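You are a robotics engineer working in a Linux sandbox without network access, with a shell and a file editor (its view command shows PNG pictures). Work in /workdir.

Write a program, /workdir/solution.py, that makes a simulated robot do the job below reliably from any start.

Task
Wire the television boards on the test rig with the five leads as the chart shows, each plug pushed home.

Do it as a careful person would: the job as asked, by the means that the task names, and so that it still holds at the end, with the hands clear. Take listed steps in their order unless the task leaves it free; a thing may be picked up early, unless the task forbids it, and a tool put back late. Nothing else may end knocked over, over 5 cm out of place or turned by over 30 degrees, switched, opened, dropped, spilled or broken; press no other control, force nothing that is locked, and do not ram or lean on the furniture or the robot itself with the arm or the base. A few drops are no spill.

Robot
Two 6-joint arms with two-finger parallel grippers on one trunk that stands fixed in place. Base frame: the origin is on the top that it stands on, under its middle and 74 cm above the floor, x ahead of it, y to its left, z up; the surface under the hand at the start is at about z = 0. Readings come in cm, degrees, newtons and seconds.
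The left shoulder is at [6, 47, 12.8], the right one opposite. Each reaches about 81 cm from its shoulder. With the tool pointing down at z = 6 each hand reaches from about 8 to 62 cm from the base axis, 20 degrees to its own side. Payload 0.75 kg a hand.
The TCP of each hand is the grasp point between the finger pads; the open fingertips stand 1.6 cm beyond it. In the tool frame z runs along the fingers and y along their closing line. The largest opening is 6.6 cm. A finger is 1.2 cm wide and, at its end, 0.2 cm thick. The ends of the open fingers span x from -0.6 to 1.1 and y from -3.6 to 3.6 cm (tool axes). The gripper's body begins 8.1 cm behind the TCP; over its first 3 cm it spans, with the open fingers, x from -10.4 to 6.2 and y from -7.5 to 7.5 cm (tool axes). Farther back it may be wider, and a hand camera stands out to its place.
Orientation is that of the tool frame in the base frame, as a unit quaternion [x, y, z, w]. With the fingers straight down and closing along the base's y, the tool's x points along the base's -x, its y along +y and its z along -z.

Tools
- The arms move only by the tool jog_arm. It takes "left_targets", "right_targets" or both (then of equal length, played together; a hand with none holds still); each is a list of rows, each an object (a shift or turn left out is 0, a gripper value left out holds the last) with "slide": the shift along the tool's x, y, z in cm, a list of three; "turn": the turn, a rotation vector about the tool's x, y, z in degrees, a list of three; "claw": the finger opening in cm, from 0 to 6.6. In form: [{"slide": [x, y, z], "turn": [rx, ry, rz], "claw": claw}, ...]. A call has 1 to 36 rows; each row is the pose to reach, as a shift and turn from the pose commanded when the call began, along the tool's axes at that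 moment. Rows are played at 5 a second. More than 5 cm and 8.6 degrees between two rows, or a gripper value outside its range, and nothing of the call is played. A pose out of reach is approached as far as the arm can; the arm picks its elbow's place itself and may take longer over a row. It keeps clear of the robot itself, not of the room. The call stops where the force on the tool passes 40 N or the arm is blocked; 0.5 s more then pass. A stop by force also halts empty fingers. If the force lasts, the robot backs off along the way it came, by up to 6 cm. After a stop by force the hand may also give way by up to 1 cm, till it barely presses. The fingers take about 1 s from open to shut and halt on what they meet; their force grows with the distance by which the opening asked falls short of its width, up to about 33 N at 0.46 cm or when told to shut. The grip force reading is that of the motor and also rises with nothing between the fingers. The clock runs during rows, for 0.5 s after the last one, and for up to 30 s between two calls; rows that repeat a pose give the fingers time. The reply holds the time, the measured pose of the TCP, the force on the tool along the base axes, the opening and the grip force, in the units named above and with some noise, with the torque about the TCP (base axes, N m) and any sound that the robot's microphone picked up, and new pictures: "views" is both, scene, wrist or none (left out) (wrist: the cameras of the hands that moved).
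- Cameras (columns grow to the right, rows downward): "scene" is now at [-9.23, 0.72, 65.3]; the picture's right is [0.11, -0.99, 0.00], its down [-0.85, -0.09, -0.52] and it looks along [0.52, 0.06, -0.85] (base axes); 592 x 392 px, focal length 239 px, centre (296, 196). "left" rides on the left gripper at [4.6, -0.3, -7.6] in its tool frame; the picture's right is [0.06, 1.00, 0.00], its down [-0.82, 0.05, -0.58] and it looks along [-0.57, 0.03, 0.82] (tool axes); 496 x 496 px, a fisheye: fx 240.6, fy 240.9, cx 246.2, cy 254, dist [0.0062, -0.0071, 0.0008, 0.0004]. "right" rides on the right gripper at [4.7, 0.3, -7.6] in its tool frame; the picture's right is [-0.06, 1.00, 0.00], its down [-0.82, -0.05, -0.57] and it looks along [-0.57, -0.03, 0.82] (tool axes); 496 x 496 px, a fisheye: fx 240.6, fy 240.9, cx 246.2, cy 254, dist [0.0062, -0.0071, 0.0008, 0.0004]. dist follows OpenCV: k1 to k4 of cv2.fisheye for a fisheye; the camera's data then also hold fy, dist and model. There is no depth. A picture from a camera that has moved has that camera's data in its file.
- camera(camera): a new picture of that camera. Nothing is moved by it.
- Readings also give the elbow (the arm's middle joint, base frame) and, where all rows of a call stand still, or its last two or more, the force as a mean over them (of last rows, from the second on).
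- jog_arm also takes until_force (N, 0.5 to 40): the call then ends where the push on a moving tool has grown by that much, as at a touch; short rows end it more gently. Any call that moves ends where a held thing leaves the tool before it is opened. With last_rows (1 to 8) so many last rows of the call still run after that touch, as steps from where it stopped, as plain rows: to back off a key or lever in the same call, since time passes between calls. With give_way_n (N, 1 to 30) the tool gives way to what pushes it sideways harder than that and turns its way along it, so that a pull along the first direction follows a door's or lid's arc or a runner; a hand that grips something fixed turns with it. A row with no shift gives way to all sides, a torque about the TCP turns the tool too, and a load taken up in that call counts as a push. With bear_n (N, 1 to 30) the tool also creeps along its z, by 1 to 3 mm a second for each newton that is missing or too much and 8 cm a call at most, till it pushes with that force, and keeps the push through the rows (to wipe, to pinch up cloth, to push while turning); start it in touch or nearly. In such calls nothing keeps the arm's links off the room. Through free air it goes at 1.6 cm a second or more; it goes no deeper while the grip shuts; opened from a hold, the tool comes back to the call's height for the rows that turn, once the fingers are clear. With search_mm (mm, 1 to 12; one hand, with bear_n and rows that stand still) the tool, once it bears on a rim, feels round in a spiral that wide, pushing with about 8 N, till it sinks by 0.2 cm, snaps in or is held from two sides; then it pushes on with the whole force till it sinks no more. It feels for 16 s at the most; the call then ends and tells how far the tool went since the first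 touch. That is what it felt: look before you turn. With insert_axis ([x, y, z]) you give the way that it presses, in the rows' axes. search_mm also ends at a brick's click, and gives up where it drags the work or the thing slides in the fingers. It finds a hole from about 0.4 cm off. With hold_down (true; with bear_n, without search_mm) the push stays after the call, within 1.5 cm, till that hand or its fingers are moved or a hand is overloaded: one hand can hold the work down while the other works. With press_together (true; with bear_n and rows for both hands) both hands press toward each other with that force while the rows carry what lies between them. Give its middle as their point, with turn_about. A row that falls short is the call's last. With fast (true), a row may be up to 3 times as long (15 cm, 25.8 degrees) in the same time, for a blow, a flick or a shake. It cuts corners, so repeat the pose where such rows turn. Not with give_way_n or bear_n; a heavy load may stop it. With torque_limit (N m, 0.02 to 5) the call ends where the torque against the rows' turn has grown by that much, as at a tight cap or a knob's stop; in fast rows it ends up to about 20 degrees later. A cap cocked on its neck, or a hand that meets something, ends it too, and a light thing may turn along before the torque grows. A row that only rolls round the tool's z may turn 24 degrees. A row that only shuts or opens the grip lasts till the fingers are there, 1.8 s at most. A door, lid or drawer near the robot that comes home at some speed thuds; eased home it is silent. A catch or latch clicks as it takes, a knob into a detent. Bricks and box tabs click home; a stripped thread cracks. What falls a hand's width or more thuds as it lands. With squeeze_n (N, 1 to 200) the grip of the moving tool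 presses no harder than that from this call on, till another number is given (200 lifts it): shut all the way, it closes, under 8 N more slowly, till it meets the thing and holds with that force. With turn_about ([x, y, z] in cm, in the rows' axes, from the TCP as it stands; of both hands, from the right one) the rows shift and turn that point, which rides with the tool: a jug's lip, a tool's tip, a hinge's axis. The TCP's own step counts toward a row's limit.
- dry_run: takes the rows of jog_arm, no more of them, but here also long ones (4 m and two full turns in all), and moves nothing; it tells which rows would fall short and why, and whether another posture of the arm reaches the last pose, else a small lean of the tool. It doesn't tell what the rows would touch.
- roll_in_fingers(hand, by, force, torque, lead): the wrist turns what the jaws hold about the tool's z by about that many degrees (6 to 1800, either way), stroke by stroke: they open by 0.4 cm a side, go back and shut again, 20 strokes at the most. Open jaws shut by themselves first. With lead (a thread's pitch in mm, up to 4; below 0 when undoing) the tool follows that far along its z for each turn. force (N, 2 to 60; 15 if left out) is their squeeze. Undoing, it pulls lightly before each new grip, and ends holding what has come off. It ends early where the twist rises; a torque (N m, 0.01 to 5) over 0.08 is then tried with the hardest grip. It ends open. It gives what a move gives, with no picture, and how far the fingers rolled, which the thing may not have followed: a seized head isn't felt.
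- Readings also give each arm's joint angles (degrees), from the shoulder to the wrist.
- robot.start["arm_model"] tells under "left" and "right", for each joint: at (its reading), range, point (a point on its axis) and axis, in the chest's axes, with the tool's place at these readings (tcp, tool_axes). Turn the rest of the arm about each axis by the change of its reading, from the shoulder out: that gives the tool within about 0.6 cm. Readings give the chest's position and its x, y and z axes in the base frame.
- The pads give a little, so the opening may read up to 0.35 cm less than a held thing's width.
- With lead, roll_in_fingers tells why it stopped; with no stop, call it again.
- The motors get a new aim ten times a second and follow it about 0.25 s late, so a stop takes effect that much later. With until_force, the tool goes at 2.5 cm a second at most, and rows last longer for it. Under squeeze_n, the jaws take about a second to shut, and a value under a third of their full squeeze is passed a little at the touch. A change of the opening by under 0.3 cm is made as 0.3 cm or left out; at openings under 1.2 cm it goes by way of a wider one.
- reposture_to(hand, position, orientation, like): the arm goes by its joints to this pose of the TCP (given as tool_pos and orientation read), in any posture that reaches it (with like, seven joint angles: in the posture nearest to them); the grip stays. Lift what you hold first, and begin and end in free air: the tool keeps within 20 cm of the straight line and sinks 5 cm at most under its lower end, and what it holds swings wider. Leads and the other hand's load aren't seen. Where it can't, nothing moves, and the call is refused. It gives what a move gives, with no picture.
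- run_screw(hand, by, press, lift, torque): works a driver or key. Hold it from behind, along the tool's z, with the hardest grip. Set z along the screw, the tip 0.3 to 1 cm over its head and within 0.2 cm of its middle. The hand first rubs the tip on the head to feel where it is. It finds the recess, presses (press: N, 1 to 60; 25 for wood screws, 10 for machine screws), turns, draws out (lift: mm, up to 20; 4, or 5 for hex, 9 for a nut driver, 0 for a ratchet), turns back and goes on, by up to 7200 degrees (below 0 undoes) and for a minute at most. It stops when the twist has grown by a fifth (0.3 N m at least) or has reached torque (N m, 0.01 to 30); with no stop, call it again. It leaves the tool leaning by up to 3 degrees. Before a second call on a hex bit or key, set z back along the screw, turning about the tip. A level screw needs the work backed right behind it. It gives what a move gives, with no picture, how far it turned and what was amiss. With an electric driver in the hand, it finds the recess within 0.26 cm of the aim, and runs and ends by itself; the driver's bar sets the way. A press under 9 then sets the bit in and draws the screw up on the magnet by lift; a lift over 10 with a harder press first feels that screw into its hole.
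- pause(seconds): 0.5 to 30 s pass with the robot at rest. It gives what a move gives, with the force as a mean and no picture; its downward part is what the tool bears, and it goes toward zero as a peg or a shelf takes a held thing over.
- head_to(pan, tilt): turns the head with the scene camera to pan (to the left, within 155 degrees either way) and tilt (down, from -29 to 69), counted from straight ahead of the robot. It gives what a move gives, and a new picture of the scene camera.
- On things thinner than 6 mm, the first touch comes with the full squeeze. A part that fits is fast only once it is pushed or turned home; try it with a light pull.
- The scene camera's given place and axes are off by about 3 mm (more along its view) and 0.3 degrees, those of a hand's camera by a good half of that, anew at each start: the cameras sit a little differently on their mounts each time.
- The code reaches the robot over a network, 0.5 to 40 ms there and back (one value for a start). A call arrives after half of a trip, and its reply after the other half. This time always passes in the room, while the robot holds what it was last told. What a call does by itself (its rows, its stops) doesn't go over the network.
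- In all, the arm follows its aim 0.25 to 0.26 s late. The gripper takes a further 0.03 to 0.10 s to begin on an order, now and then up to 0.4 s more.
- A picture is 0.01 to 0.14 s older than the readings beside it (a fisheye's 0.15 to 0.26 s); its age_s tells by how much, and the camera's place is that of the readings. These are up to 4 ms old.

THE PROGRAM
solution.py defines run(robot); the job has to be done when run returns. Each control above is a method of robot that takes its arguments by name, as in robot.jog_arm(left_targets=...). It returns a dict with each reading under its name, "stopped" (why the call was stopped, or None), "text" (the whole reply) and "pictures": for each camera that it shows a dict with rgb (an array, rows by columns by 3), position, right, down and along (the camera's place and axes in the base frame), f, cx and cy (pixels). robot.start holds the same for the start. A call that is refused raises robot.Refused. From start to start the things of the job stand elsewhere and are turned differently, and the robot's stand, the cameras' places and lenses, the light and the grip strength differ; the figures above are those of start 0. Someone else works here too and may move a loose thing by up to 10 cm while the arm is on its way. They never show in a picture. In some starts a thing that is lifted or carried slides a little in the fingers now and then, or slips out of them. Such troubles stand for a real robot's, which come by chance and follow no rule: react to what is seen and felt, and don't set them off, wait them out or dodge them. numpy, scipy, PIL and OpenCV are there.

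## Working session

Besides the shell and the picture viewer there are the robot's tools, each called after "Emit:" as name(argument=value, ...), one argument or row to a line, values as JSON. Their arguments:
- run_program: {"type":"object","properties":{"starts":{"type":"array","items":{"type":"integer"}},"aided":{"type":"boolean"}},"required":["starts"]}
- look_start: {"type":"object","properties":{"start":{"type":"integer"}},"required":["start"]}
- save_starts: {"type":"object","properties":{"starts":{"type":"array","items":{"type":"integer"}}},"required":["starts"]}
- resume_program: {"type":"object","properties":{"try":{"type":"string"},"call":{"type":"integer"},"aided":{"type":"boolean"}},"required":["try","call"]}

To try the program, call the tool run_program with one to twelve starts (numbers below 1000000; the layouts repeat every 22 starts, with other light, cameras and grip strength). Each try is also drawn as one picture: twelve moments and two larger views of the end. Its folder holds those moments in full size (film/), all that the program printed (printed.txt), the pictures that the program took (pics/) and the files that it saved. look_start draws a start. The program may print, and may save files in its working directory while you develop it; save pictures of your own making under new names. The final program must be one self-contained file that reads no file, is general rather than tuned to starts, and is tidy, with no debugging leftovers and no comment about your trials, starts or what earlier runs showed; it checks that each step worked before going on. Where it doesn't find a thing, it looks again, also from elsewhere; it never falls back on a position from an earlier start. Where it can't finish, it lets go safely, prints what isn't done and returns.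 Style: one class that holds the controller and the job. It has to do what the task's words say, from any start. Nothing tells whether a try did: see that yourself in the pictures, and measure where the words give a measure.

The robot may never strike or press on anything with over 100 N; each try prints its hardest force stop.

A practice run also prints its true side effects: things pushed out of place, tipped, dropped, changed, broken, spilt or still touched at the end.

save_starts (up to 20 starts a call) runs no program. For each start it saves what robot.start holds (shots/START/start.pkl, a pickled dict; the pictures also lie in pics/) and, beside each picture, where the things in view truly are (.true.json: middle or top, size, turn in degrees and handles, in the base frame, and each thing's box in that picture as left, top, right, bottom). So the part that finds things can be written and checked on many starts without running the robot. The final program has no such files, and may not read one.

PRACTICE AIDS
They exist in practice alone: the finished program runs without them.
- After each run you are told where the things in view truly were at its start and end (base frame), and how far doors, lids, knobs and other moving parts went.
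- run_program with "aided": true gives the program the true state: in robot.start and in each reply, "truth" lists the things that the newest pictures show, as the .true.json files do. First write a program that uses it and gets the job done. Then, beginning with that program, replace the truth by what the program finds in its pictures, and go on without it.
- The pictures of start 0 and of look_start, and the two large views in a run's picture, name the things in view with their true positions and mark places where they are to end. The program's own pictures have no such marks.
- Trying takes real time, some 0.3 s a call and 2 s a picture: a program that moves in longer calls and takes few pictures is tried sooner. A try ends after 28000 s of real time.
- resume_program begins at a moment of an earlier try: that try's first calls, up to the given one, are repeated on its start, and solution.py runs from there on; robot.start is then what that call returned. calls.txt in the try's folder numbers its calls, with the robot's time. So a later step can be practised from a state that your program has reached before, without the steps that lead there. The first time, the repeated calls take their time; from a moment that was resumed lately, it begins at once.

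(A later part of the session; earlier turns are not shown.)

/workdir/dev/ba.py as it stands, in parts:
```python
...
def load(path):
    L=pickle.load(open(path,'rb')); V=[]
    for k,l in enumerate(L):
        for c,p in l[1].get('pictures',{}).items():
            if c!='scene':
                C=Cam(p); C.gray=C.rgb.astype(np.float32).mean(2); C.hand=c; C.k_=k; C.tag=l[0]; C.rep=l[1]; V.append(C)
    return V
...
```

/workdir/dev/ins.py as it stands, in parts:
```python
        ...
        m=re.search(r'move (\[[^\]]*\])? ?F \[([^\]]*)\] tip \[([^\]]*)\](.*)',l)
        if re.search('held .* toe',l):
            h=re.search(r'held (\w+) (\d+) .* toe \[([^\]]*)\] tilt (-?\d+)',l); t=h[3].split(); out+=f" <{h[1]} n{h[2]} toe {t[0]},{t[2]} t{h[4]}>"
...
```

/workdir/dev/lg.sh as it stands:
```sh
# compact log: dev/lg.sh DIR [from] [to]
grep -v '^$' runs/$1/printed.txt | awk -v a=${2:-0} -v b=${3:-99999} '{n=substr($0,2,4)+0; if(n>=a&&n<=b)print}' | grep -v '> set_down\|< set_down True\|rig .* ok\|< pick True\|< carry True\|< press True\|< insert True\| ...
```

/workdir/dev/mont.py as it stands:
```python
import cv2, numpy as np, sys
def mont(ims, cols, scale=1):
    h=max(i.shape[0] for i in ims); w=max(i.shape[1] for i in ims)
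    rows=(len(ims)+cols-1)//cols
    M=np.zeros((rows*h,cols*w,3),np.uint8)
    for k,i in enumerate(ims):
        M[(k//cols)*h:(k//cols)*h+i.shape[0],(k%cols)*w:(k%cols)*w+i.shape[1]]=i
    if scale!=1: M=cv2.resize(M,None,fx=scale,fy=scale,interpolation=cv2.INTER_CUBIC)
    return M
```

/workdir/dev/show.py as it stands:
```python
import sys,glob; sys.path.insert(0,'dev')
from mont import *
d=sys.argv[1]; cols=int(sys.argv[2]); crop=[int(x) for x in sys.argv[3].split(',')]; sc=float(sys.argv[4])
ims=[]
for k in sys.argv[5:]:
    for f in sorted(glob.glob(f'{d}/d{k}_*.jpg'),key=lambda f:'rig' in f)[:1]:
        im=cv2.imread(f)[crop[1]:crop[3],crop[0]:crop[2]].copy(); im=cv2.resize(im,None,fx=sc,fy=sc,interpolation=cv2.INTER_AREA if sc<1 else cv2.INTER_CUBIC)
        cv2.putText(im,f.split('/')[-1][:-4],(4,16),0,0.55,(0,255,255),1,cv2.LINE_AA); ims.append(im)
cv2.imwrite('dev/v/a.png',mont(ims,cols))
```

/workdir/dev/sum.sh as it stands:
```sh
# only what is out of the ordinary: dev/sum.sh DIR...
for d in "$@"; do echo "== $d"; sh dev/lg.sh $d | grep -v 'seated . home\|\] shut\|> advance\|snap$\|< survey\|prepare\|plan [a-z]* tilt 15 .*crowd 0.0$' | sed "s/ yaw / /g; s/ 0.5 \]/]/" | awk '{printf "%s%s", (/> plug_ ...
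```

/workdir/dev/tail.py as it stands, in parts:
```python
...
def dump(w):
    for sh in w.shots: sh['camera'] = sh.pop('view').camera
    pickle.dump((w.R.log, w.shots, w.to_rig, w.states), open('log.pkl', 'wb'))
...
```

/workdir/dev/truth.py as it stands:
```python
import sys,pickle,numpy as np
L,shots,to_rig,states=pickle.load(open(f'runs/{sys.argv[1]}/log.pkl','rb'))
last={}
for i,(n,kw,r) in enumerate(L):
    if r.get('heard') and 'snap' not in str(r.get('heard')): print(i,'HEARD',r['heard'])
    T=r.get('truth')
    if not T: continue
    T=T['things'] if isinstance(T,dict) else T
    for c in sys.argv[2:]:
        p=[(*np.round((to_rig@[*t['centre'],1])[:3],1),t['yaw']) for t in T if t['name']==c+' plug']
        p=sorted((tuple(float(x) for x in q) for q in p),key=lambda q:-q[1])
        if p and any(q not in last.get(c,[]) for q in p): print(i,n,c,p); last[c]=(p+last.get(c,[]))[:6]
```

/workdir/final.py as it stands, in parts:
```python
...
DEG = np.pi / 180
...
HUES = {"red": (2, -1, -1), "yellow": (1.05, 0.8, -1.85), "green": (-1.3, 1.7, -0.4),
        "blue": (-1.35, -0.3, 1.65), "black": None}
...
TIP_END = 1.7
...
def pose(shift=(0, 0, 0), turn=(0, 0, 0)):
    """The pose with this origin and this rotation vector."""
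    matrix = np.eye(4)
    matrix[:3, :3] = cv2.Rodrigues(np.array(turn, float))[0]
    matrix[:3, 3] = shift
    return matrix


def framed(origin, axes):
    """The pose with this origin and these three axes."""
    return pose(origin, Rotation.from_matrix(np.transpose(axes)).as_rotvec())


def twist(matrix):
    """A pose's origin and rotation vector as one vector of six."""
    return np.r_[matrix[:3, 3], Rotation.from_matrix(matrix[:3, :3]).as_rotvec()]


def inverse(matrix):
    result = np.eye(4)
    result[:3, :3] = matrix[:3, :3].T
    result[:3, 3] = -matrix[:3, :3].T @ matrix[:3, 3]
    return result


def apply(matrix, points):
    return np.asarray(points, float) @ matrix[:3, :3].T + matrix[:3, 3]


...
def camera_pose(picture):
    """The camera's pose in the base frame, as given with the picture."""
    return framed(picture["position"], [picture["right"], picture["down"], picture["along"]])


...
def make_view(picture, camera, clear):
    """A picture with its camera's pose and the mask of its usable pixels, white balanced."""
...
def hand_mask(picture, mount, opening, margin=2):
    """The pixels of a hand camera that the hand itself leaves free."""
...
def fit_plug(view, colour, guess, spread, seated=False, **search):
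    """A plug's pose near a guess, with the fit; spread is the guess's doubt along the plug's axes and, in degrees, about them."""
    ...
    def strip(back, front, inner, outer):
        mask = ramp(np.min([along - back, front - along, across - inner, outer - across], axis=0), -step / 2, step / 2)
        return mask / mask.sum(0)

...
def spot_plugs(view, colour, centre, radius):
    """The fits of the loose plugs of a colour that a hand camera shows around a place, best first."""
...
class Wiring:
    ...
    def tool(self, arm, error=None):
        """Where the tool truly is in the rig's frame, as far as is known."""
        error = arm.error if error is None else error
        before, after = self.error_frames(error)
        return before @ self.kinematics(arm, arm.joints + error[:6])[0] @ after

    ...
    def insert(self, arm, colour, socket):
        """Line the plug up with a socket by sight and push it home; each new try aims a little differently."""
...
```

```bash
cd /workdir && sh dev/sum.sh 016_start7 016_start8 016_start9 016_start13 016_start15 016_start16 016_start17 016_start18 016_start19 | grep ';\|==' | cut -c1-600
```

```text
== 016_start7
[ 10] > lay_aside yellow [-7.8, -14.2]  ;[ 21] move F [-4.84, -4.97, 15.37] miss [-0.09 0.06 0.24]   ;[ 23] > lay_down right yellow [-13. -19.15] -15.0
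[ 32] > lay_aside green [-7.8, -14.2, -2.6, -20.4]  ;[ 45] > lay_down right green [-6. 2.39] 15.0
[ 86] > plug_in blue [-10.48 -0.47] 43.5 6  ;[ 94] move F [-3.2, -6.64, 9.88] miss [-0.03 -0.01 0.42] 
[120] > plug_in yellow [-12.69 -18.99] -6.7 5  ;[129] move F [-3.82, -2.23, 13.11] miss [-0.03 -0.05 0.13] 
[195] > plug_in green [-5.43 2.8] 44.7 9  ;[196] plan right tilt 15 slack 13.7 29.8 crowd 0.02
[376] > plug_in red [-5.68 33.55] 39.2 0  ;All five leads are plugged home.
== 016_start8
[ 10] > lay_aside green [-7.8, -14.2, -2.6, -20.4]  ;[ 25] > lay_down right green [-11. 2.39] 15.0
[104] > plug_in yellow [-10.84 -19.5] -18.8 5  ;[112] move F [-4.6, -1.0, 14.05] miss [-0.21 0.01 0.24] 
[139] > plug_in yellow [-13.74 -23.13] -68.9 8  ;[168] < press FAILED
[334] > plug_in red [-9.15 36.65] -35.2 1  ;[344] move F [-6.72, 2.89, 10.64] miss [ 0.07 -0.04 0.13] 
[372] > plug_in red [-7.95 34.79] 52.2 0  ;All five leads are plugged home.
== 016_start9
[ 10] > lay_aside green [-7.8, -14.2, -2.6, -20.4]  ;[ 24] > lay_down right green [-9. 2.39] 15.0
[145] > plug_in yellow [-13. -23.22] -67.0 8  ;[152] rig right BAD 11 1.0 [0. 0. 0.] [0. 0. 0.] at [-13.27 -22.6 4.06]
[323] > plug_in red [-6.73 25.36] 87.8 1  ;[326] again TILTED [-6.69 25.51] 89.7 roll -16.7 pitch -8.9  ;[330] again TILTED [-6.66 25.3 0.91] 91.3 roll -19.2 pitch -15.4
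[356] > plug_in red [-10.65 28.25] 59.6 0  ;[413] seated 9 NOT HOME 33 1.0 [-0.07 0.19 0.02] -6.6 roll -0.0 pitch -3.3  ;[418] seated 9 NOT HOME 34 1.0 [-0.07 0.16 -0. ] -7.2 roll -0.7 pitch -1.1
[418] > plug_in green [ -1.07 -26.01 3.83] -7.2 roll -0.7 pitch -1.1 9  ;[432] move F [2.52, 2.25, -0.87] tip [-1.4 0.03 -0.06] pop  ;All five leads are plugged home.
== 016_start13
[ 10] > lay_aside green [-7.8, -14.2, -2.6, -20.4]  ;[ 24] > lay_down left green [-9. 2.39] 15.0
[367] > plug_in red [-5.62 33.87] 39.2 0  ;All five leads are plugged home.
== 016_start15
[ 10] > lay_aside green [-7.8, -14.2, -2.6, -20.4]  ;[ 22] > lay_down right green [-6. 2.39] 15.0
[216] > plug_in green [-9.08 -0.17] 42.1 4  ;[226] move F [-4.97, -8.46, 9.1] miss [ 0.01 -0.29 0.07] 
[335] > plug_in red [-11.56 29.47] -33.4 1  ;[343] move F [-5.84, 5.88, 14.61] miss [-0.05 0.05 0.16] 
[371] > plug_in red [-7.16 33.41] 45.1 0  ;All five leads are plugged home.
== 016_start16
  ;[ 10] OVER yellow blue
[ 10] > lay_aside yellow [-7.8, -14.2, -9.4, -16.0]  ;[ 23] > lay_down right yellow [ -6. -26.95] -15.0  ;[ 32] OVER yellow blue
[ 32] > lay_aside yellow [-7.8, -14.2, -9.5, -16.0]  ;[ 43] move F [-5.48, -6.07, 16.02] miss [ 0. -0. 0.23]   ;[ 45] > lay_down right yellow [-12. -20.97] -15.0
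[ 54] > lay_aside green [-7.8, -14.2, -2.6, -20.4]  ;[ 69] > lay_down right green [-10. 2.39] 15.0
[111] > plug_in blue [ -3.89 -15.96] -15.3 7  ;[125] held SLID 22 1.0 d [ 0.37 -0.02 -0.24] [ 0.02 -2.44 -0.19] toe [-0.04 0.01 0.15] tilt 13 w 1.6
[353] > plug_in red [-9.19 31.78] -34.2 1  ;[362] move F [-3.6, 2.91, 12.23] miss [ 0.05 -0.02 0.11]   ;[381] < press FAILED  ;[393] < press FAILED  ;[405] < press FAILED  ;[407] held SLID 28 1.0 d [-0.01 -0. -0.14] [ -0.07 -16.61 0.02] toe [0.62 0.01 0.08] tilt -3 w 1.29
[426] > plug_in red [-6.04 34.05] 41.4 0  ;All five leads are plugged home.
== 016_start17
  ;[ 10] OVER yellow blue
[ 10] > lay_aside yellow [-7.8, -14.2, -8.7, -15.1]  ;[ 25] > lay_down right yellow [-11. -26.13] -15.0  ;[ 34] OVER yellow blue
[ 34] > lay_aside yellow [-7.8, -14.2, -8.7, -15.1]  ;[ 48] > lay_down right yellow [-13. -20.13] -15.0
[ 57] > lay_aside green [-7.8, -14.2, -2.6, -20.4]  ;[ 70] > lay_down right green [-6. 2.39] 15.0
[255] > plug_in green [-12.27 2.34] 62.4 4  ;[294] OVER red black
[294] > lay_aside red [-7.8, -14.2, -2.6, -20.4, 2.6, -26.2, 15.1, 7.8, 24.4, 17.9]  ;[308] > lay_down left red [-13. 35.37] 15.0  ;[317] NOT OVER red black
[317] > plug_in black [-9.19 17.9] -8.5 3  ;[343] move [21. 0. -1.34] F [-17.61, 0.87, -0.9] tip [ 0.36 0.04 -0.07] stopped in row 3 (left hand): the arm was blocked; the commanded pose is now the measured one   ;[344] < press FAILED
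[369] > lay_aside red [-7.8, -14.2, -2.6, -20.4, 2.6, -26.2, 15.1, 7.8]  ;[384] > lay_down left red [-13. 20.14] 15.0
[461] > plug_in red [-12.84 32.45] 71.3 0  ;[468] rig left BAD 12 0.92 [0. 0. 0.] [0. 0. 0.] at [-13.04 31.7 3.78]  ;All five leads are plugged home.
== 016_start18
[ 10] > lay_aside green [-7.8, -14.2, -2.6, -20.4]  ;[ 23] > lay_down right green [-8. 2.39] 15.0
[103] > plug_in yellow [ -5.36 -25.03] -17.0 5  ;[117] held BAD 24 0.92 d [ 0.22 -0. -0.12] [ -0.17 -24.54 0.58] toe [ 0.2 -0.01 0.01] tilt -10 w 1.29  ;[117] < insert FAILED  ;[117] > lay_down right yellow [-8. -2.64] -0.0
[335] > plug_in red [-7.91 33.91] -28.4 1  ;[344] move F [-4.21, 2.82, 12.1] miss [-0.03 -0.01 0.21] 
[367] > plug_in red [-7.12 34.46] 47.8 0  ;[375] rig left BAD 12 0.86 [0. 0. 0.] [0. 0. 0.] at [-7.54 33.78 4.09]  ;[379] move F [-1.88, -1.02, 12.17] miss [ 0.07 -0.16 0.18]   ;All five leads are plugged home.
== 016_start19
[ 10] > lay_aside green [-7.8, -14.2, -2.6, -20.4]  ;[ 24] > lay_down right green [-6. 2.39] 15.0
[ 67] > plug_in blue [-16.98 0.34] 77.1 6  ;[ 70] again TILTED [-16.89 0.36 0.67] 78.5 roll -7.6 pitch 2.1  ;[ 74] again TILTED [-16.91 0.36 0.71] 78.1 roll -9.6 pitch 0.9
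```

```bash
cd /workdir && tail -5 runs/016_start19/calls.txt; ls runs/016_start19/pics | tail -5; free -g; nproc; dmesg 2>/dev/null | tail -5; cat /sys/fs/cgroup/memory.max /sys/fs/cgroup/memory.events 2>/dev/null; df -h /workdir /tmp | cat; du -sh runs; tail -c 300 runs/016_start19/printed.txt | od -c | tail -5
```

```text
351 486.1 s jog_arm
352 487.6 s jog_arm
353 487.7 s dry_run
354 489.9 s jog_arm
355 489.9 s camera
380_left.png
394_left.json
394_left.png
399_left.json
399_left.png
               total        used        free      shared  buff/cache   available
Mem:               3           0           3           0           0           3
Swap:              0           0           0
2
Filesystem      Size  Used Avail Use% Mounted on
/dev/vda        252G  5.0G   77G   7% /
/dev/vda        252G  5.0G   77G   7% /
3.4G	runs
0000360   9   3       [   0   .   0   7       0   .   1   8       0   .
0000400   0   8   ]       [   0   .   4   6       0   .   2   8       0
0000420   .   1   7   ]       a   t       [   -   5   .   9   5       3
0000440   3   .   6   2       1   7   .   9   2   ]  \n
0000454
```

```bash
cd /workdir && cat runs/016_start19/pics/399_left.json | head -c 600; python - <<'E'
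import cv2,numpy as np
a=[cv2.imread(f'runs/016_start19/pics/{n}_left.png') for n in (394,399)]
cv2.imwrite('dev/v/a.png',np.hstack(a))
E
```

```text
{"position": [30.92, 33.47, 25.49], "right": [-0.0038, 0.9996, -0.0296], "down": [0.8456, 0.0191, 0.5335], "along": [0.5339, -0.023, -0.8452], "f": 240.6, "cx": 246.2, "cy": 254.0, "fy": 240.9, "dist": [0.0062, -0.0071, 0.0008, 0.0004], "model": "fisheye", "age_s": 0.212}
```

View /workdir/dev/v/a.png

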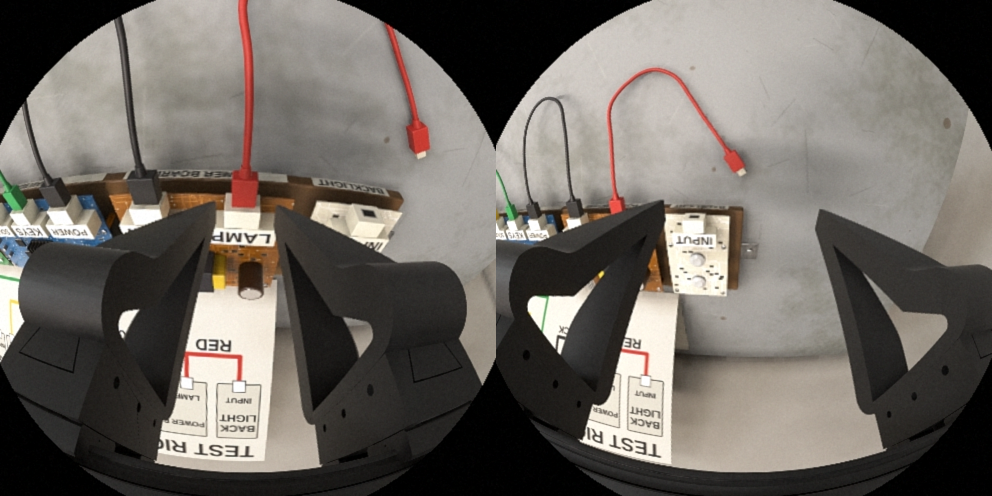

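```bash
cd /workdir && cat > dev/t_mem.py <<'E'
import sys,json,time,resource,tracemalloc; sys.path.insert(0,'.')
from final import *
P=json.load(open('runs/016_start19/pics/399_left.json')); P['rgb']=cv2.imread('runs/016_start19/pics/399_left.png')[...,::-1].copy()
mount=framed((4.6,-0.3,-7.6),[(0.06,1,0),(-0.82,0.05,-0.58),(-0.57,0.03,0.82)])
v=make_view(P,pose((-42,0,0))@camera_pose(P),hand_mask(P,mount,6.6))
print(resource.getrusage(0).ru_maxrss/1e3)
tracemalloc.start()
for c in HUES:
    t=time.process_time(); r=spot_plugs(v,c,v.camera[:2,3]+(1.5,0),19); print(c,len(r),round(time.process_time()-t,2),tracemalloc.get_traced_memory()[1]/1e6,resource.getrusage(0).ru_maxrss/1e3); tracemalloc.reset_peak()
E
python dev/t_mem.py; ls -la runs/016_start18/log.pkl; ps aux --sort=-rss | head -5 | cut -c1-200
```

```text
132.192
red 2 1.54 55.50194 188.836
yellow 0 0.46 18.033558 188.836
green 0 0.02 21.032784 188.836
blue 0 0.02 24.031067 188.836
black 0 0.02 27.029553 188.836
-rw-r--r-- 1 agent agent 64406148 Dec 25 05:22 runs/016_start18/log.pkl
USER       PID %CPU %MEM    VSZ   RSS TTY      STAT START   TIME COMMAND
root         1  0.5  0.3  66740 14124 ?        S<Ll 02:28   0:56 /process_api --firecracker-init --addr 0.0.0.0:2024 --max-ws-buffer-size 32768 --block-local-connections --log-vsock-port 5002 --contro
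agent    15373  0.0  0.1   7112  4232 ?        R    05:25   0:00 ps aux --sort=-rss
agent      445  0.0  0.0   6136  3568 ?        Ss   02:29   0:00 bash /dev/fd/3
```

```bash
cd /workdir && p(){ grep -v '^$' runs/$1/printed.txt | awk -v a=$2 -v b=$3 '{n=substr($0,2,4)+0; if(n>=a&&n<=b)print}' | sed 's/  */ /g' | cut -c1-170; }; p 016_start16 358 422; python dev/truth.py 016_start16 red | awk '$1>=358 && $1<=425' | cut -c1-120; python dev/show.py runs/016_start16 4 296,296,696,696 1.0 $(ls runs/016_start16 | grep -o '^d[0-9]*' | tr -d d | awk '$1>=357 && $1<=412')
```

```text
[359] rig left ok 88 0.87 [-0.1 -0.04 -0.03] [-0. 0.2 -0.15] at [-9.87 32.08 4.02]
[359] spot red 1.55 42 1.0 [-9.25 31.75 0.6 ] yaw -33.9 roll -1.4 pitch -1.0
[359] again ok [-9.25 31.75 0.6 ] yaw -33.9 roll -1.4 pitch -1.0
[360] > set_down left [-9.4 31.85 1.95] yaw -33.9 roll 0.0 pitch -15.0
[362] move F [-3.6, 2.91, 12.23] miss [ 0.05 -0.02 0.11] 
[363] < set_down True
[364] shut 0.0 1.29 24.4 F [1.0, -2.2, -0.1] at [-9.29 31.75 2.17]
[364] < pick True
[364] > carry left red [-4.4 21.05 4.43] yaw -0.0 roll 0.0 pitch 0.0 6.2
[366] < carry True
[366] > insert left red 1
[367] move F [-1.79, 2.24, 0.16] tip [-1.36 0.19 -0.09] 
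[368] move F [-1.46, 2.42, 0.28] tip [-1.44 0.07 -0.09] 
[369] rig left ok 64 1.0 [-0.06 -0.08 -0.09] [-0.03 0.07 -0.16] at [-3.18 21.03 5.18]
[369] held ok 20 0.83 d [-0.03 -0.01 -0.06] [ 0.11 -0.9 0.05] toe [0.56 0. 0.05] tilt 15 w 1.29
[370] move F [-2.07, 2.76, -0.18] tip [-0.5 0.12 -0.03] 
[371] move F [-1.93, 3.2, -0.25] tip [-0.5 0.03 0.05] 
[372] rig left ok 54 0.96 [ 0.01 0. -0.02] [ 0.01 -0.15 0.01] at [-2.13 21.08 5.45]
[373] move F [-2.98, 3.38, -0.67] tip [-0.03 -0.09 -0.09] 
[374] move [2. 0. 0.] F [-1.06, -2.98, -2.44] tip [-0.04 -0.08 -0.09] 
[375] move [2. 0.33 0.72] F [-1.37, -3.72, -3.59] tip [-0.04 -0.06 -0.07] 
[375] > press left 1 [0, 0]
[376] move [ 5. 0. -0.53] F [-4.29, -1.69, -4.63] tip [-0.05 -0.06 -0.06] 
[377] move [ 9. 0. -0.95] F [-6.5, -4.42, -3.21] tip [-0.05 -0.05 -0.05] 
[378] move [13. 0. -1.38] F [-11.78, -2.79, -5.76] tip [-0.06 -0.05 -0.04] 
[379] move [17. 0. -1.8] F [-15.45, -2.91, -6.69] tip [-0.07 -0.05 -0.01] 
[380] move [21. 0. -2.23] F [-17.12, -4.88, -3.27] tip [-0.07 -0.04 -0. ] 
[381] move F [-2.07, 0.91, -1.06] tip [-0.05 0.06 -0.01] 
[381] < press FAILED
[382] move F [2.44, -3.36, -0.96] tip [-1.27 -0.09 0.07] 
[383] rig left ok 63 0.98 [-0. -0.01 -0.01] [-0.01 0.05 -0.04] at [-2.94 20.98 5.52]
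[383] held ok 20 0.83 d [-0.02 -0. -0. ] [ 0.13 -0.78 -0.1 ] toe [0.54 0.01 0.08] tilt 15 w 1.29
[384] move F [-2.04, 2.66, 0.08] tip [-0.39 0.01 -0.05] 
[385] rig left ok 55 0.98 [-0. 0. -0.03] [ 0.04 -0.1 -0.05] at [-2.01 21.07 5.38]
[386] move F [-2.7, 2.97, -0.45] tip [-0.03 -0.04 -0.05] 
[387] move [2. 0. 0.] F [-1.94, -0.86, -2.5] tip [-0.04 -0.06 -0.03] 
[387] > press left 1 [0, -0.0]
[388] move [ 5. 0. -0.58] F [-6.73, 1.35, -0.59] tip [-0.04 -0.08 -0.02] 
[389] move [ 9. 0. -1.04] F [-7.75, -1.79, -0.11] tip [-0.04 -0.06 -0.03] 
[390] move [13. 0. -1.5] F [-9.86, -3.6, -2.88] tip [-0.04 -0.07 -0.03] 
[391] move [17. 0. -1.97] F [-16.88, -0.11, -4.51] tip [-0.04 -0.05 -0.02] 
[392] move [21. 0. -2.43] F [-17.13, -2.32, -1.39] tip [-0.01 -0.04 -0.03] 
[393] move F [0.58, -1.47, -0.58] tip [ 0.02 0. -0.06] 
[393] < press FAILED
[394] move F [2.43, -3.3, -0.86] tip [-1.52 0.01 0.06] 
[395] rig left ok 60 1.0 [-0.04 -0.01 0.01] [ 0. 0.1 -0.02] at [-3.22 21.07 5.56]
[395] held ok 20 0.83 d [-0.06 0. -0. ] [ 0.03 -0.74 -0.1 ] toe [0.58 0. 0.1 ] tilt 14 w 1.29
[396] move F [-2.18, 2.81, -0.33] tip [-0.47 0.17 -0. ] 
[397] rig left ok 57 0.97 [ 0.01 -0.03 -0.02] [-0.03 -0.05 -0.02] at [-2.04 21.2 5.48]
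[398] move F [-2.55, 2.67, -0.37] tip [-0.01 0.07 -0.04] 
[399] move [2. 0. 0.] F [-3.67, 1.41, -1.08] tip [-0.02 0.08 -0.03] 
[399] > press left 1 [0.1, 0]
[400] move [ 5. 0. -0.62] F [-7.14, 2.75, -2.74] tip [-0.03 0.07 -0.02] 
[401] move [ 9. 0. -1.12] F [-9.99, 0.7, -2.58] tip [-0.03 0.06 -0.02] 
[402] move [13. 0. -1.62] F [-11.05, -1.32, -2.38] tip [-0.03 0.07 -0.02] 
[403] move [17. 0. -2.12] F [-16.23, 1.26, -2.41] tip [-0.03 0.06 -0.02] 
[404] move [21. 0. -2.62] F [-15.78, -6.48, -3.94] tip [ 0.01 0.08 -0.01] 
[405] move F [1.29, -2.55, -0.34] tip [ 0.03 0.08 -0.05] 
[405] < press FAILED
[406] move F [2.44, -3.49, -0.86] tip [-1.45 0.03 -0.07] 
[407] rig left ok 63 1.0 [-0.03 0. -0.01] [0.02 0.05 0.06] at [-3.06 21.1 5.43]
[407] held SLID 28 1.0 d [-0.01 -0. -0.14] [ -0.07 -16.61 0.02] toe [0.62 0.01 0.08] tilt -3 w 1.29
[408] move F [-2.36, 2.6, -0.3] tip [-0.39 -0.02 -0.02] 
[409] move F [0.5, -0.22, -1.02] tip [-0.47 -0.13 0.01] 
[410] rig left ok 31 1.0 [ 0. 0.06 -0.09] [ 0.29 -0.15 -0.15] at [-1.53 21.01 5.48]
[411] move F [-4.21, 3.69, -0.1] tip [-0.11 -0.11 0. ] 
[412] move [0. 0. 0.] F [-4.27, 3.2, 0.02] tip [-0.09 -0.12 0. ] 
[413] move [2. 0. 0.] F [-4.97, 2.7, -0.45] tip [-0.08 -0.13 0. ] 
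[413] > press left 1 [-0.1, 0]
[414] move [ 5. 0. -0.8] F [-1.13, -3.41, -1.98] tip [-0.03 -0.07 0.01] 
[415] move [ 9. 0. -1.44] F [-12.03, 4.07, 1.36] tip [ 0.1 -0.02 0.01] 
[416] move [13. 0. -2.08] F [-14.93, 3.12, 1.2] tip [ 0.2 -0. -0. ] 
[417] move [17. 0. -2.73] F [-15.52, 1.08, 0.85] tip [0.65 0.06 0.03] snap
[418] move F [1.53, -1.9, -0.55] tip [0.67 0.06 0.02] 
[418] < press True
[418] < insert True
[419] grip 2.5 2.48 0.0 F [1.9, -1.5, -0.4] at [-0.44 21.11 5.57]
[421] rig left ok 143 0.96 [ 0.02 0.03 -0.02] [0.06 0.03 0.09] at [-0.16 21.26 9.37]
[421] > inspect [1] left
[421] seated 1 home 34 1.0 [ 0.04 0.03 -0.01] yaw -0.2 roll -0.4 pitch 0.0
[421] > advance red
[421] > survey red [29.4]
365 jog_arm red [(-4.8, 36.9, 0.7, -121.0), (-9.6, 31.3, 6.2, -124.0)]
366 jog_arm red [(-5.5, 34.7, 0.5, -57.0), (-3.8, 21.2, 4.1, -89.0)]
367 jog_arm red [(-5.5, 34.5, 0.5, -54.0), (-2.4, 21.0, 3.6, -90.0)]
368 jog_arm red [(-5.5, 34.5, 0.5, -53.0), (-2.5, 20.9, 3.6, -90.0)]
370 jog_arm red [(-5.5, 34.5, 0.5, -51.0), (-1.5, 21.0, 3.8, -89.0)]
371 jog_arm red [(-5.5, 34.5, 0.5, -51.0), (-1.5, 20.9, 3.9, -90.0)]
373 jog_arm red [(-5.4, 34.4, 0.5, -49.0), (-1.0, 20.8, 3.8, -90.0)]
375 jog_arm red [(-5.4, 34.4, 0.5, -49.0), (-1.1, 20.8, 3.8, -90.0)]
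377 jog_arm red [(-5.4, 34.4, 0.5, -49.0), (-1.1, 20.9, 3.8, -90.0)]
381 jog_arm red [(-5.4, 34.4, 0.5, -49.0), (-1.1, 21.0, 3.8, -90.0)]
382 jog_arm red [(-5.4, 34.4, 0.5, -48.0), (-2.3, 20.8, 3.9, -90.0)]
384 jog_arm red [(-5.5, 34.4, 0.5, -49.0), (-1.4, 20.9, 3.8, -90.0)]
386 jog_arm red [(-5.5, 34.4, 0.5, -49.0), (-1.1, 20.9, 3.8, -90.0)]
387 jog_arm red [(-5.5, 34.4, 0.5, -49.0), (-1.1, 20.9, 3.9, -90.0)]
394 jog_arm red [(-5.5, 34.2, 0.5, -50.0), (-2.7, 20.9, 4.0, -90.0)]
396 jog_arm red [(-5.5, 34.2, 0.5, -50.0), (-1.5, 21.0, 3.9, -90.0)]
398 jog_arm red [(-5.5, 34.2, 0.5, -50.0), (-1.1, 21.0, 3.8, -90.0)]
399 jog_arm red [(-5.5, 34.2, 0.5, -50.0), (-1.1, 21.0, 3.9, -90.0)]
406 jog_arm red [(-5.5, 34.1, 0.5, -50.0), (-2.6, 20.9, 3.8, -90.0)]
408 jog_arm red [(-5.5, 34.0, 0.5, -51.0), (-1.5, 20.9, 3.8, -90.0)]
409 jog_arm red [(-5.5, 34.0, 0.5, -51.0), (-1.5, 20.8, 3.9, -90.0)]
411 jog_arm red [(-5.5, 34.0, 0.5, -50.0), (-1.2, 20.8, 3.9, -90.0)]
412 jog_arm red [(-5.5, 34.0, 0.5, -50.0), (-1.2, 20.8, 4.0, -90.0)]
414 jog_arm red [(-5.5, 34.0, 0.5, -50.0), (-1.1, 20.8, 4.0, -90.0)]
415 jog_arm red [(-5.5, 34.0, 0.5, -49.0), (-1.0, 20.9, 4.0, -90.0)]
416 jog_arm red [(-5.5, 34.0, 0.5, -49.0), (-0.9, 20.9, 4.0, -90.0)]
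417 jog_arm red [(-5.4, 34.0, 0.5, -48.0), (-0.4, 20.9, 4.0, -90.0)]
418 jog_arm red [(-5.4, 34.0, 0.5, -48.0), (-0.5, 20.9, 4.0, -90.0)]
```

View /workdir/dev/v/a.png

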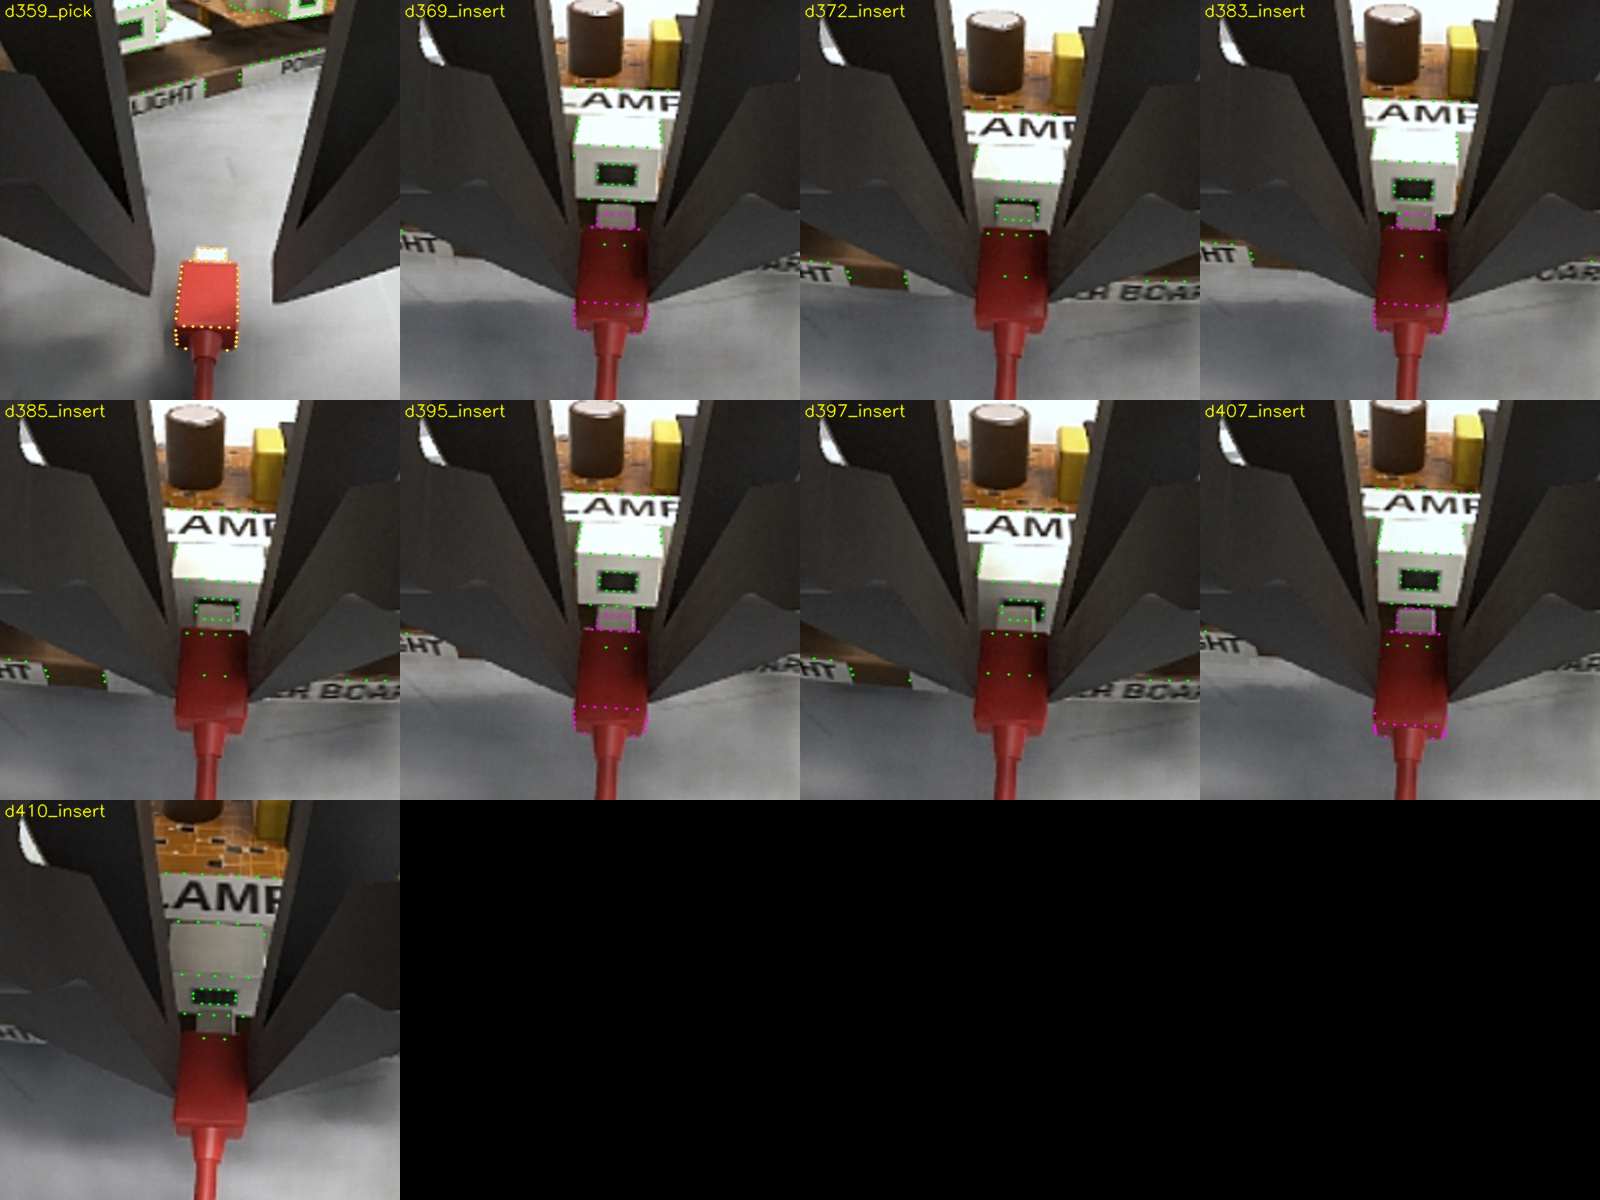

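```bash
cd /workdir && cat > dev/t_held.py <<'E'
import sys,pickle,glob,re,time; sys.path.insert(0,'.')
from final import *
np.set_printoptions(precision=2,suppress=True,linewidth=200)
data=[]
for d in sorted(glob.glob('runs/01[356]_*')):
    try: log,shots,_,_=pickle.load(open(d+'/log.pkl','rb'))
    except Exception as e: continue
    L=[re.sub(' +',' ',l.strip()) for l in open(d+'/printed.txt') if l.strip()]
    held={}; colour=None; last=None
    for l in L:
        if '> insert' in l: colour=l.split('> insert')[1].split()[1]
        if re.search('held .* toe',l): last=int(l[1:l.index(']')]); held[last]=[colour,'-']
        if '< press' in l and last: held[last][1]='FAIL' if 'FAILED' in l else 'ok'
    for s in shots:
        if s['call'] in held:
            data.append((d,s,log[s['call']][2]['pictures'][s['hand']],*held[s['call']]))
pickle.dump(data,open('dev/held.pkl','wb')); print(len(data))
E
python dev/t_held.py; cat > dev/t_held2.py <<'E'
import sys,pickle,time; sys.path.insert(0,'.')
from final import *
np.set_printoptions(precision=2,suppress=True,linewidth=200)
t=time.process_time()
for d,s,P,colour,res in pickle.load(open('dev/held.pkl','rb')):
    v=make_view(P,s['camera'],hand_mask(P,s['mount'],s['opening'])); tool=v.camera@inverse(s['mount']); H=tool@s['held']
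    fit=fit_plug(v,colour,H,(0.15,0.04,0.1,1,2,1.2),span=6)
    guesses=[H@pose((0,0,z),(0,p*DEG,0)) for z in (-0.3,0.1) for p in (-14,0,14)]
    fits=[fit_plug(v,colour,g,(0.5,0.04,0.25,1,7,1.2),span=22) for g in guesses]
    b=max(fits,key=lambda f:(f.share,f.count))
    if b.share>fit.share+0.04 or res=='FAIL':
        dd=twist(inverse(fit.pose)@b.pose); tip=apply(inverse(fit.pose)@b.pose,(TIP_END,0,0))-(TIP_END,0,0)
        print(d[5:],s['call'],colour,res,'near',fit.count,round(fit.share,2),'wide',b.count,round(b.share,2),'tip',tip,'pitch',round(dd[4]/DEG))
print(time.process_time()-t)
E
python dev/t_held2.py
```

```text
206
013_start0 260 black ok near 20 0.83 wide 22 0.92 tip [ 0.11  0.   -0.08] pitch -1
013_start14 158 yellow FAIL near 16 0.89 wide 17 1.0 tip [ 0.32 -0.02 -0.31] pitch 4
013_start14 176 yellow FAIL near 15 0.88 wide 17 1.0 tip [ 0.28 -0.01 -0.23] pitch 2
013_start14 195 yellow FAIL near 15 0.88 wide 15 0.88 tip [ 0.3  -0.01 -0.2 ] pitch -1
013_start14 215 yellow ok near 15 0.88 wide 17 1.0 tip [ 0.32 -0.01 -0.22] pitch -2
013_start14 291 green ok near 18 0.95 wide 18 1.0 tip [ 0.17 -0.01 -0.14] pitch -2
013_start14 330 green - near 15 0.75 wide 23 0.88 tip [-0.05  0.01  0.5 ] pitch -23
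013_start14 356 green ok near 19 0.95 wide 20 1.0 tip [ 0.01 -0.   -0.04] pitch 3
013_start3 120 yellow - near 13 0.72 wide 22 0.85 tip [-0.07  0.    0.44] pitch -19
013_start3 146 yellow ok near 16 0.89 wide 18 1.0 tip [ 0.19 -0.   -0.15] pitch -2
013_start3 256 green ok near 17 0.81 wide 20 0.91 tip [ 0.09 -0.01 -0.08] pitch -2
015_start1 206 green ok near 18 0.95 wide 20 1.0 tip [ 0.13 -0.   -0.1 ] pitch -1
015_start1 271 black - near 15 0.62 wide 27 0.87 tip [-0.15 -0.03  0.67] pitch -30
015_start10 87 blue ok near 20 0.87 wide 22 1.0 tip [ 0.17 -0.   -0.12] pitch -1
015_start10 233 green FAIL near 22 1.0 wide 22 1.0 tip [ 0.04 -0.   -0.03] pitch 0
015_start10 423 red ok near 18 0.9 wide 21 0.95 tip [ 0.1   0.   -0.06] pitch -4
015_start12 47 blue ok near 22 0.96 wide 23 1.0 tip [ 0.06 -0.   -0.05] pitch -1
015_start12 153 yellow ok near 16 0.94 wide 17 1.0 tip [-0.03  0.    0.02] pitch 1
015_start12 188 green ok near 19 0.95 wide 20 1.0 tip [ 0.16 -0.   -0.12] pitch -2
015_start12 230 green FAIL near 19 1.0 wide 20 1.0 tip [ 0.06  0.   -0.05] pitch -1
015_start12 467 red ok near 18 0.95 wide 20 1.0 tip [ 0.11  0.   -0.06] pitch -4
015_start2 48 blue ok near 21 0.88 wide 23 1.0 tip [ 0.01 -0.   -0.04] pitch 3
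015_start2 122 yellow FAIL near 14 0.74 wide 23 0.88 tip [-0.01  0.01  0.32] pitch -16
015_start2 134 yellow ok near 15 0.6 wide 16 0.84 tip [ 0.17 -0.01 -0.45] pitch 9
015_start2 166 yellow ok near 15 0.83 wide 18 0.9 tip [ 0.12  0.   -0.07] pitch -4
015_start2 203 green ok near 18 0.9 wide 20 1.0 tip [ 0.14 -0.   -0.12] pitch -1
015_start2 241 green ok near 21 0.91 wide 23 1.0 tip [ 0.05 -0.   -0.04] pitch 0
015_start2 340 red ok near 16 0.89 wide 18 1.0 tip [ 0.03  0.01 -0.05] pitch 2
015_start3 119 yellow ok near 14 0.78 wide 22 0.85 tip [-0.03  0.    0.44] pitch -21
015_start3 223 green ok near 15 0.83 wide 17 0.89 tip [ 0.17 -0.   -0.15] pitch -1
015_start4 79 blue ok near 22 0.96 wide 23 1.0 tip [-0.02 -0.    0.01] pitch 0
015_start4 115 yellow ok near 19 0.95 wide 20 1.0 tip [ 0.13  0.   -0.1 ] pitch -1
015_start4 149 yellow FAIL near 14 0.78 wide 18 1.0 tip [ 0.21  0.   -0.14] pitch -5
015_start4 262 green ok near 18 0.9 wide 20 1.0 tip [ 0.12 -0.   -0.11] pitch -1
015_start4 364 red ok near 22 0.96 wide 23 1.0 tip [ 0.06  0.   -0.05] pitch -1
015_start5 76 blue ok near 22 0.96 wide 25 1.0 tip [ 0.13  0.   -0.07] pitch -4
015_start5 190 green ok near 16 0.89 wide 17 1.0 tip [ 0.26 -0.01 -0.21] pitch -2
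015_start5 227 green ok near 17 0.94 wide 20 1.0 tip [ 0.12  0.   -0.09] pitch -4
015_start5 258 black FAIL near 20 0.87 wide 20 0.87 tip [ 0.03  0.   -0.03] pitch 0
015_start6 45 blue ok near 23 0.96 wide 24 1.0 tip [ 0.08 -0.   -0.06] pitch -1
015_start6 79 blue ok near 23 0.88 wide 28 1.0 tip [ 0.06 -0.01  0.02] pitch -5
015_start6 118 yellow ok near 16 0.8 wide 24 0.92 tip [-0.06  0.02  0.51] pitch -23
016_start13 124 yellow ok near 18 0.9 wide 20 1.0 tip [ 0.09 -0.   -0.07] pitch -1
016_start13 200 green ok near 17 0.89 wide 19 1.0 tip [ 0.09 -0.   -0.06] pitch -1
016_start13 236 green ok near 20 0.95 wide 21 1.0 tip [ 0.09  0.   -0.08] pitch -1
016_start15 45 blue ok near 22 0.96 wide 23 1.0 tip [ 0.09 -0.01 -0.07] pitch -1
016_start15 158 yellow ok near 15 0.88 wide 17 1.0 tip [ 0.11 -0.01 -0.13] pitch 2
016_start15 196 green ok near 21 0.95 wide 22 1.0 tip [ 0.09 -0.   -0.08] pitch -1
016_start15 273 black ok near 23 0.92 wide 25 0.96 tip [ 0.07  0.   -0.05] pitch -2
016_start16 125 blue ok near 17 0.77 wide 22 1.0 tip [ 0.2  -0.   -0.15] pitch -4
016_start16 369 red FAIL near 20 0.83 wide 28 1.0 tip [0.03 0.   0.32] pitch -18
016_start16 383 red FAIL near 20 0.83 wide 26 0.93 tip [-0.11  0.    0.62] pitch -24
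016_start16 395 red FAIL near 20 0.83 wide 27 0.96 tip [ 0.02 -0.    0.26] pitch -14
016_start16 407 red ok near 16 0.67 wide 28 1.0 tip [-0.05  0.    0.12] pitch -14
016_start17 236 green ok near 16 0.8 wide 20 1.0 tip [ 0.13 -0.01 -0.1 ] pitch -4
016_start17 333 black FAIL near 19 0.86 wide 20 0.87 tip [ 0.04  0.   -0.03] pitch 0
016_start18 117 yellow - near 14 0.78 wide 24 0.92 tip [-0.06  0.02  0.51] pitch -23
016_start18 143 yellow ok near 16 0.89 wide 17 1.0 tip [ 0.21 -0.02 -0.17] pitch -2
016_start18 215 green ok near 17 0.89 wide 20 1.0 tip [ 0.15 -0.01 -0.12] pitch -1
016_start18 350 red ok near 15 0.83 wide 20 1.0 tip [ 0.09 -0.   -0.06] pitch -3
016_start18 385 red ok near 16 0.89 wide 18 1.0 tip [ 0.13 -0.   -0.12] pitch -1
016_start7 136 yellow ok near 18 0.9 wide 20 1.0 tip [ 0.11 -0.01 -0.09] pitch -1
016_start8 49 blue ok near 21 0.88 wide 30 1.0 tip [ 0.08 -0.01  0.35] pitch -24
016_start8 119 yellow ok near 16 0.89 wide 16 0.94 tip [ 0.15  0.01 -0.11] pitch -3
016_start8 154 yellow FAIL near 15 0.79 wide 18 0.9 tip [ 0.12  0.   -0.07] pitch -4
016_start9 199 green ok near 19 0.95 wide 21 1.0 tip [ 0.1  -0.   -0.09] pitch -1
016_start9 237 green ok near 19 0.95 wide 21 1.0 tip [ 0.13  0.   -0.07] pitch -4
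016_start9 433 green ok near 15 0.88 wide 18 1.0 tip [ 0.21 -0.01 -0.17] pitch -1
24.859361638
```

```bash
cd /workdir && cat > dev/t_held2.py <<'E'
import sys,pickle,time; sys.path.insert(0,'.')
from final import *
np.set_printoptions(precision=2,suppress=True,linewidth=200)
t=time.process_time()
for d,s,P,colour,res in pickle.load(open('dev/held.pkl','rb')):
    v=make_view(P,s['camera'],hand_mask(P,s['mount'],s['opening'])); tool=v.camera@inverse(s['mount']); H=tool@s['held']
    fit=fit_plug(v,colour,H,(0.15,0.04,0.1,1,2,1.2),span=6)
    guesses=[H@pose((x,0,z),(0,p*DEG,0)) for x,z in ((0,0),(-0.3,-0.3),(0.3,0)) for p in (-24,-12,0,12)]
    fits=[fit_plug(v,colour,g,(0.17,0.04,0.13,1,5,1.2),span=14) for g in guesses]
    m=lambda f:f.share+f.count/25
    b=max(fits,key=m)
    if m(b)>m(fit)+0.2 or res=='FAIL':
        dd=twist(inverse(fit.pose)@b.pose); tip=apply(inverse(fit.pose)@b.pose,(TIP_END,0,0))-(TIP_END,0,0)
        print(d[5:],s['call'],colour,res,'near',fit.count,round(fit.share,2),'wide',b.count,round(b.share,2),'gain',round(m(b)-m(fit),2),'tip',tip,'pitch',round(dd[4]/DEG),'hyp',fits.index(b)//4)
print(time.process_time()-t)
E
python dev/t_held2.py
```

```text
Traceback (most recent call last):
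  File "/workdir/dev/t_held2.py", line 14, in <module>
    print(d[5:],s['call'],colour,res,'near',fit.count,round(fit.share,2),'wide',b.count,round(b.share,2),'gain',round(m(b)-m(fit),2),'tip',tip,'pitch',round(dd[4]/DEG),'hyp',fits.index(b)//4)
                                                                                                                                                                              ~~~~~~~~~~^^^
ValueError: The truth value of an array with more than one element is ambiguous. Use a.any() or a.all()
```

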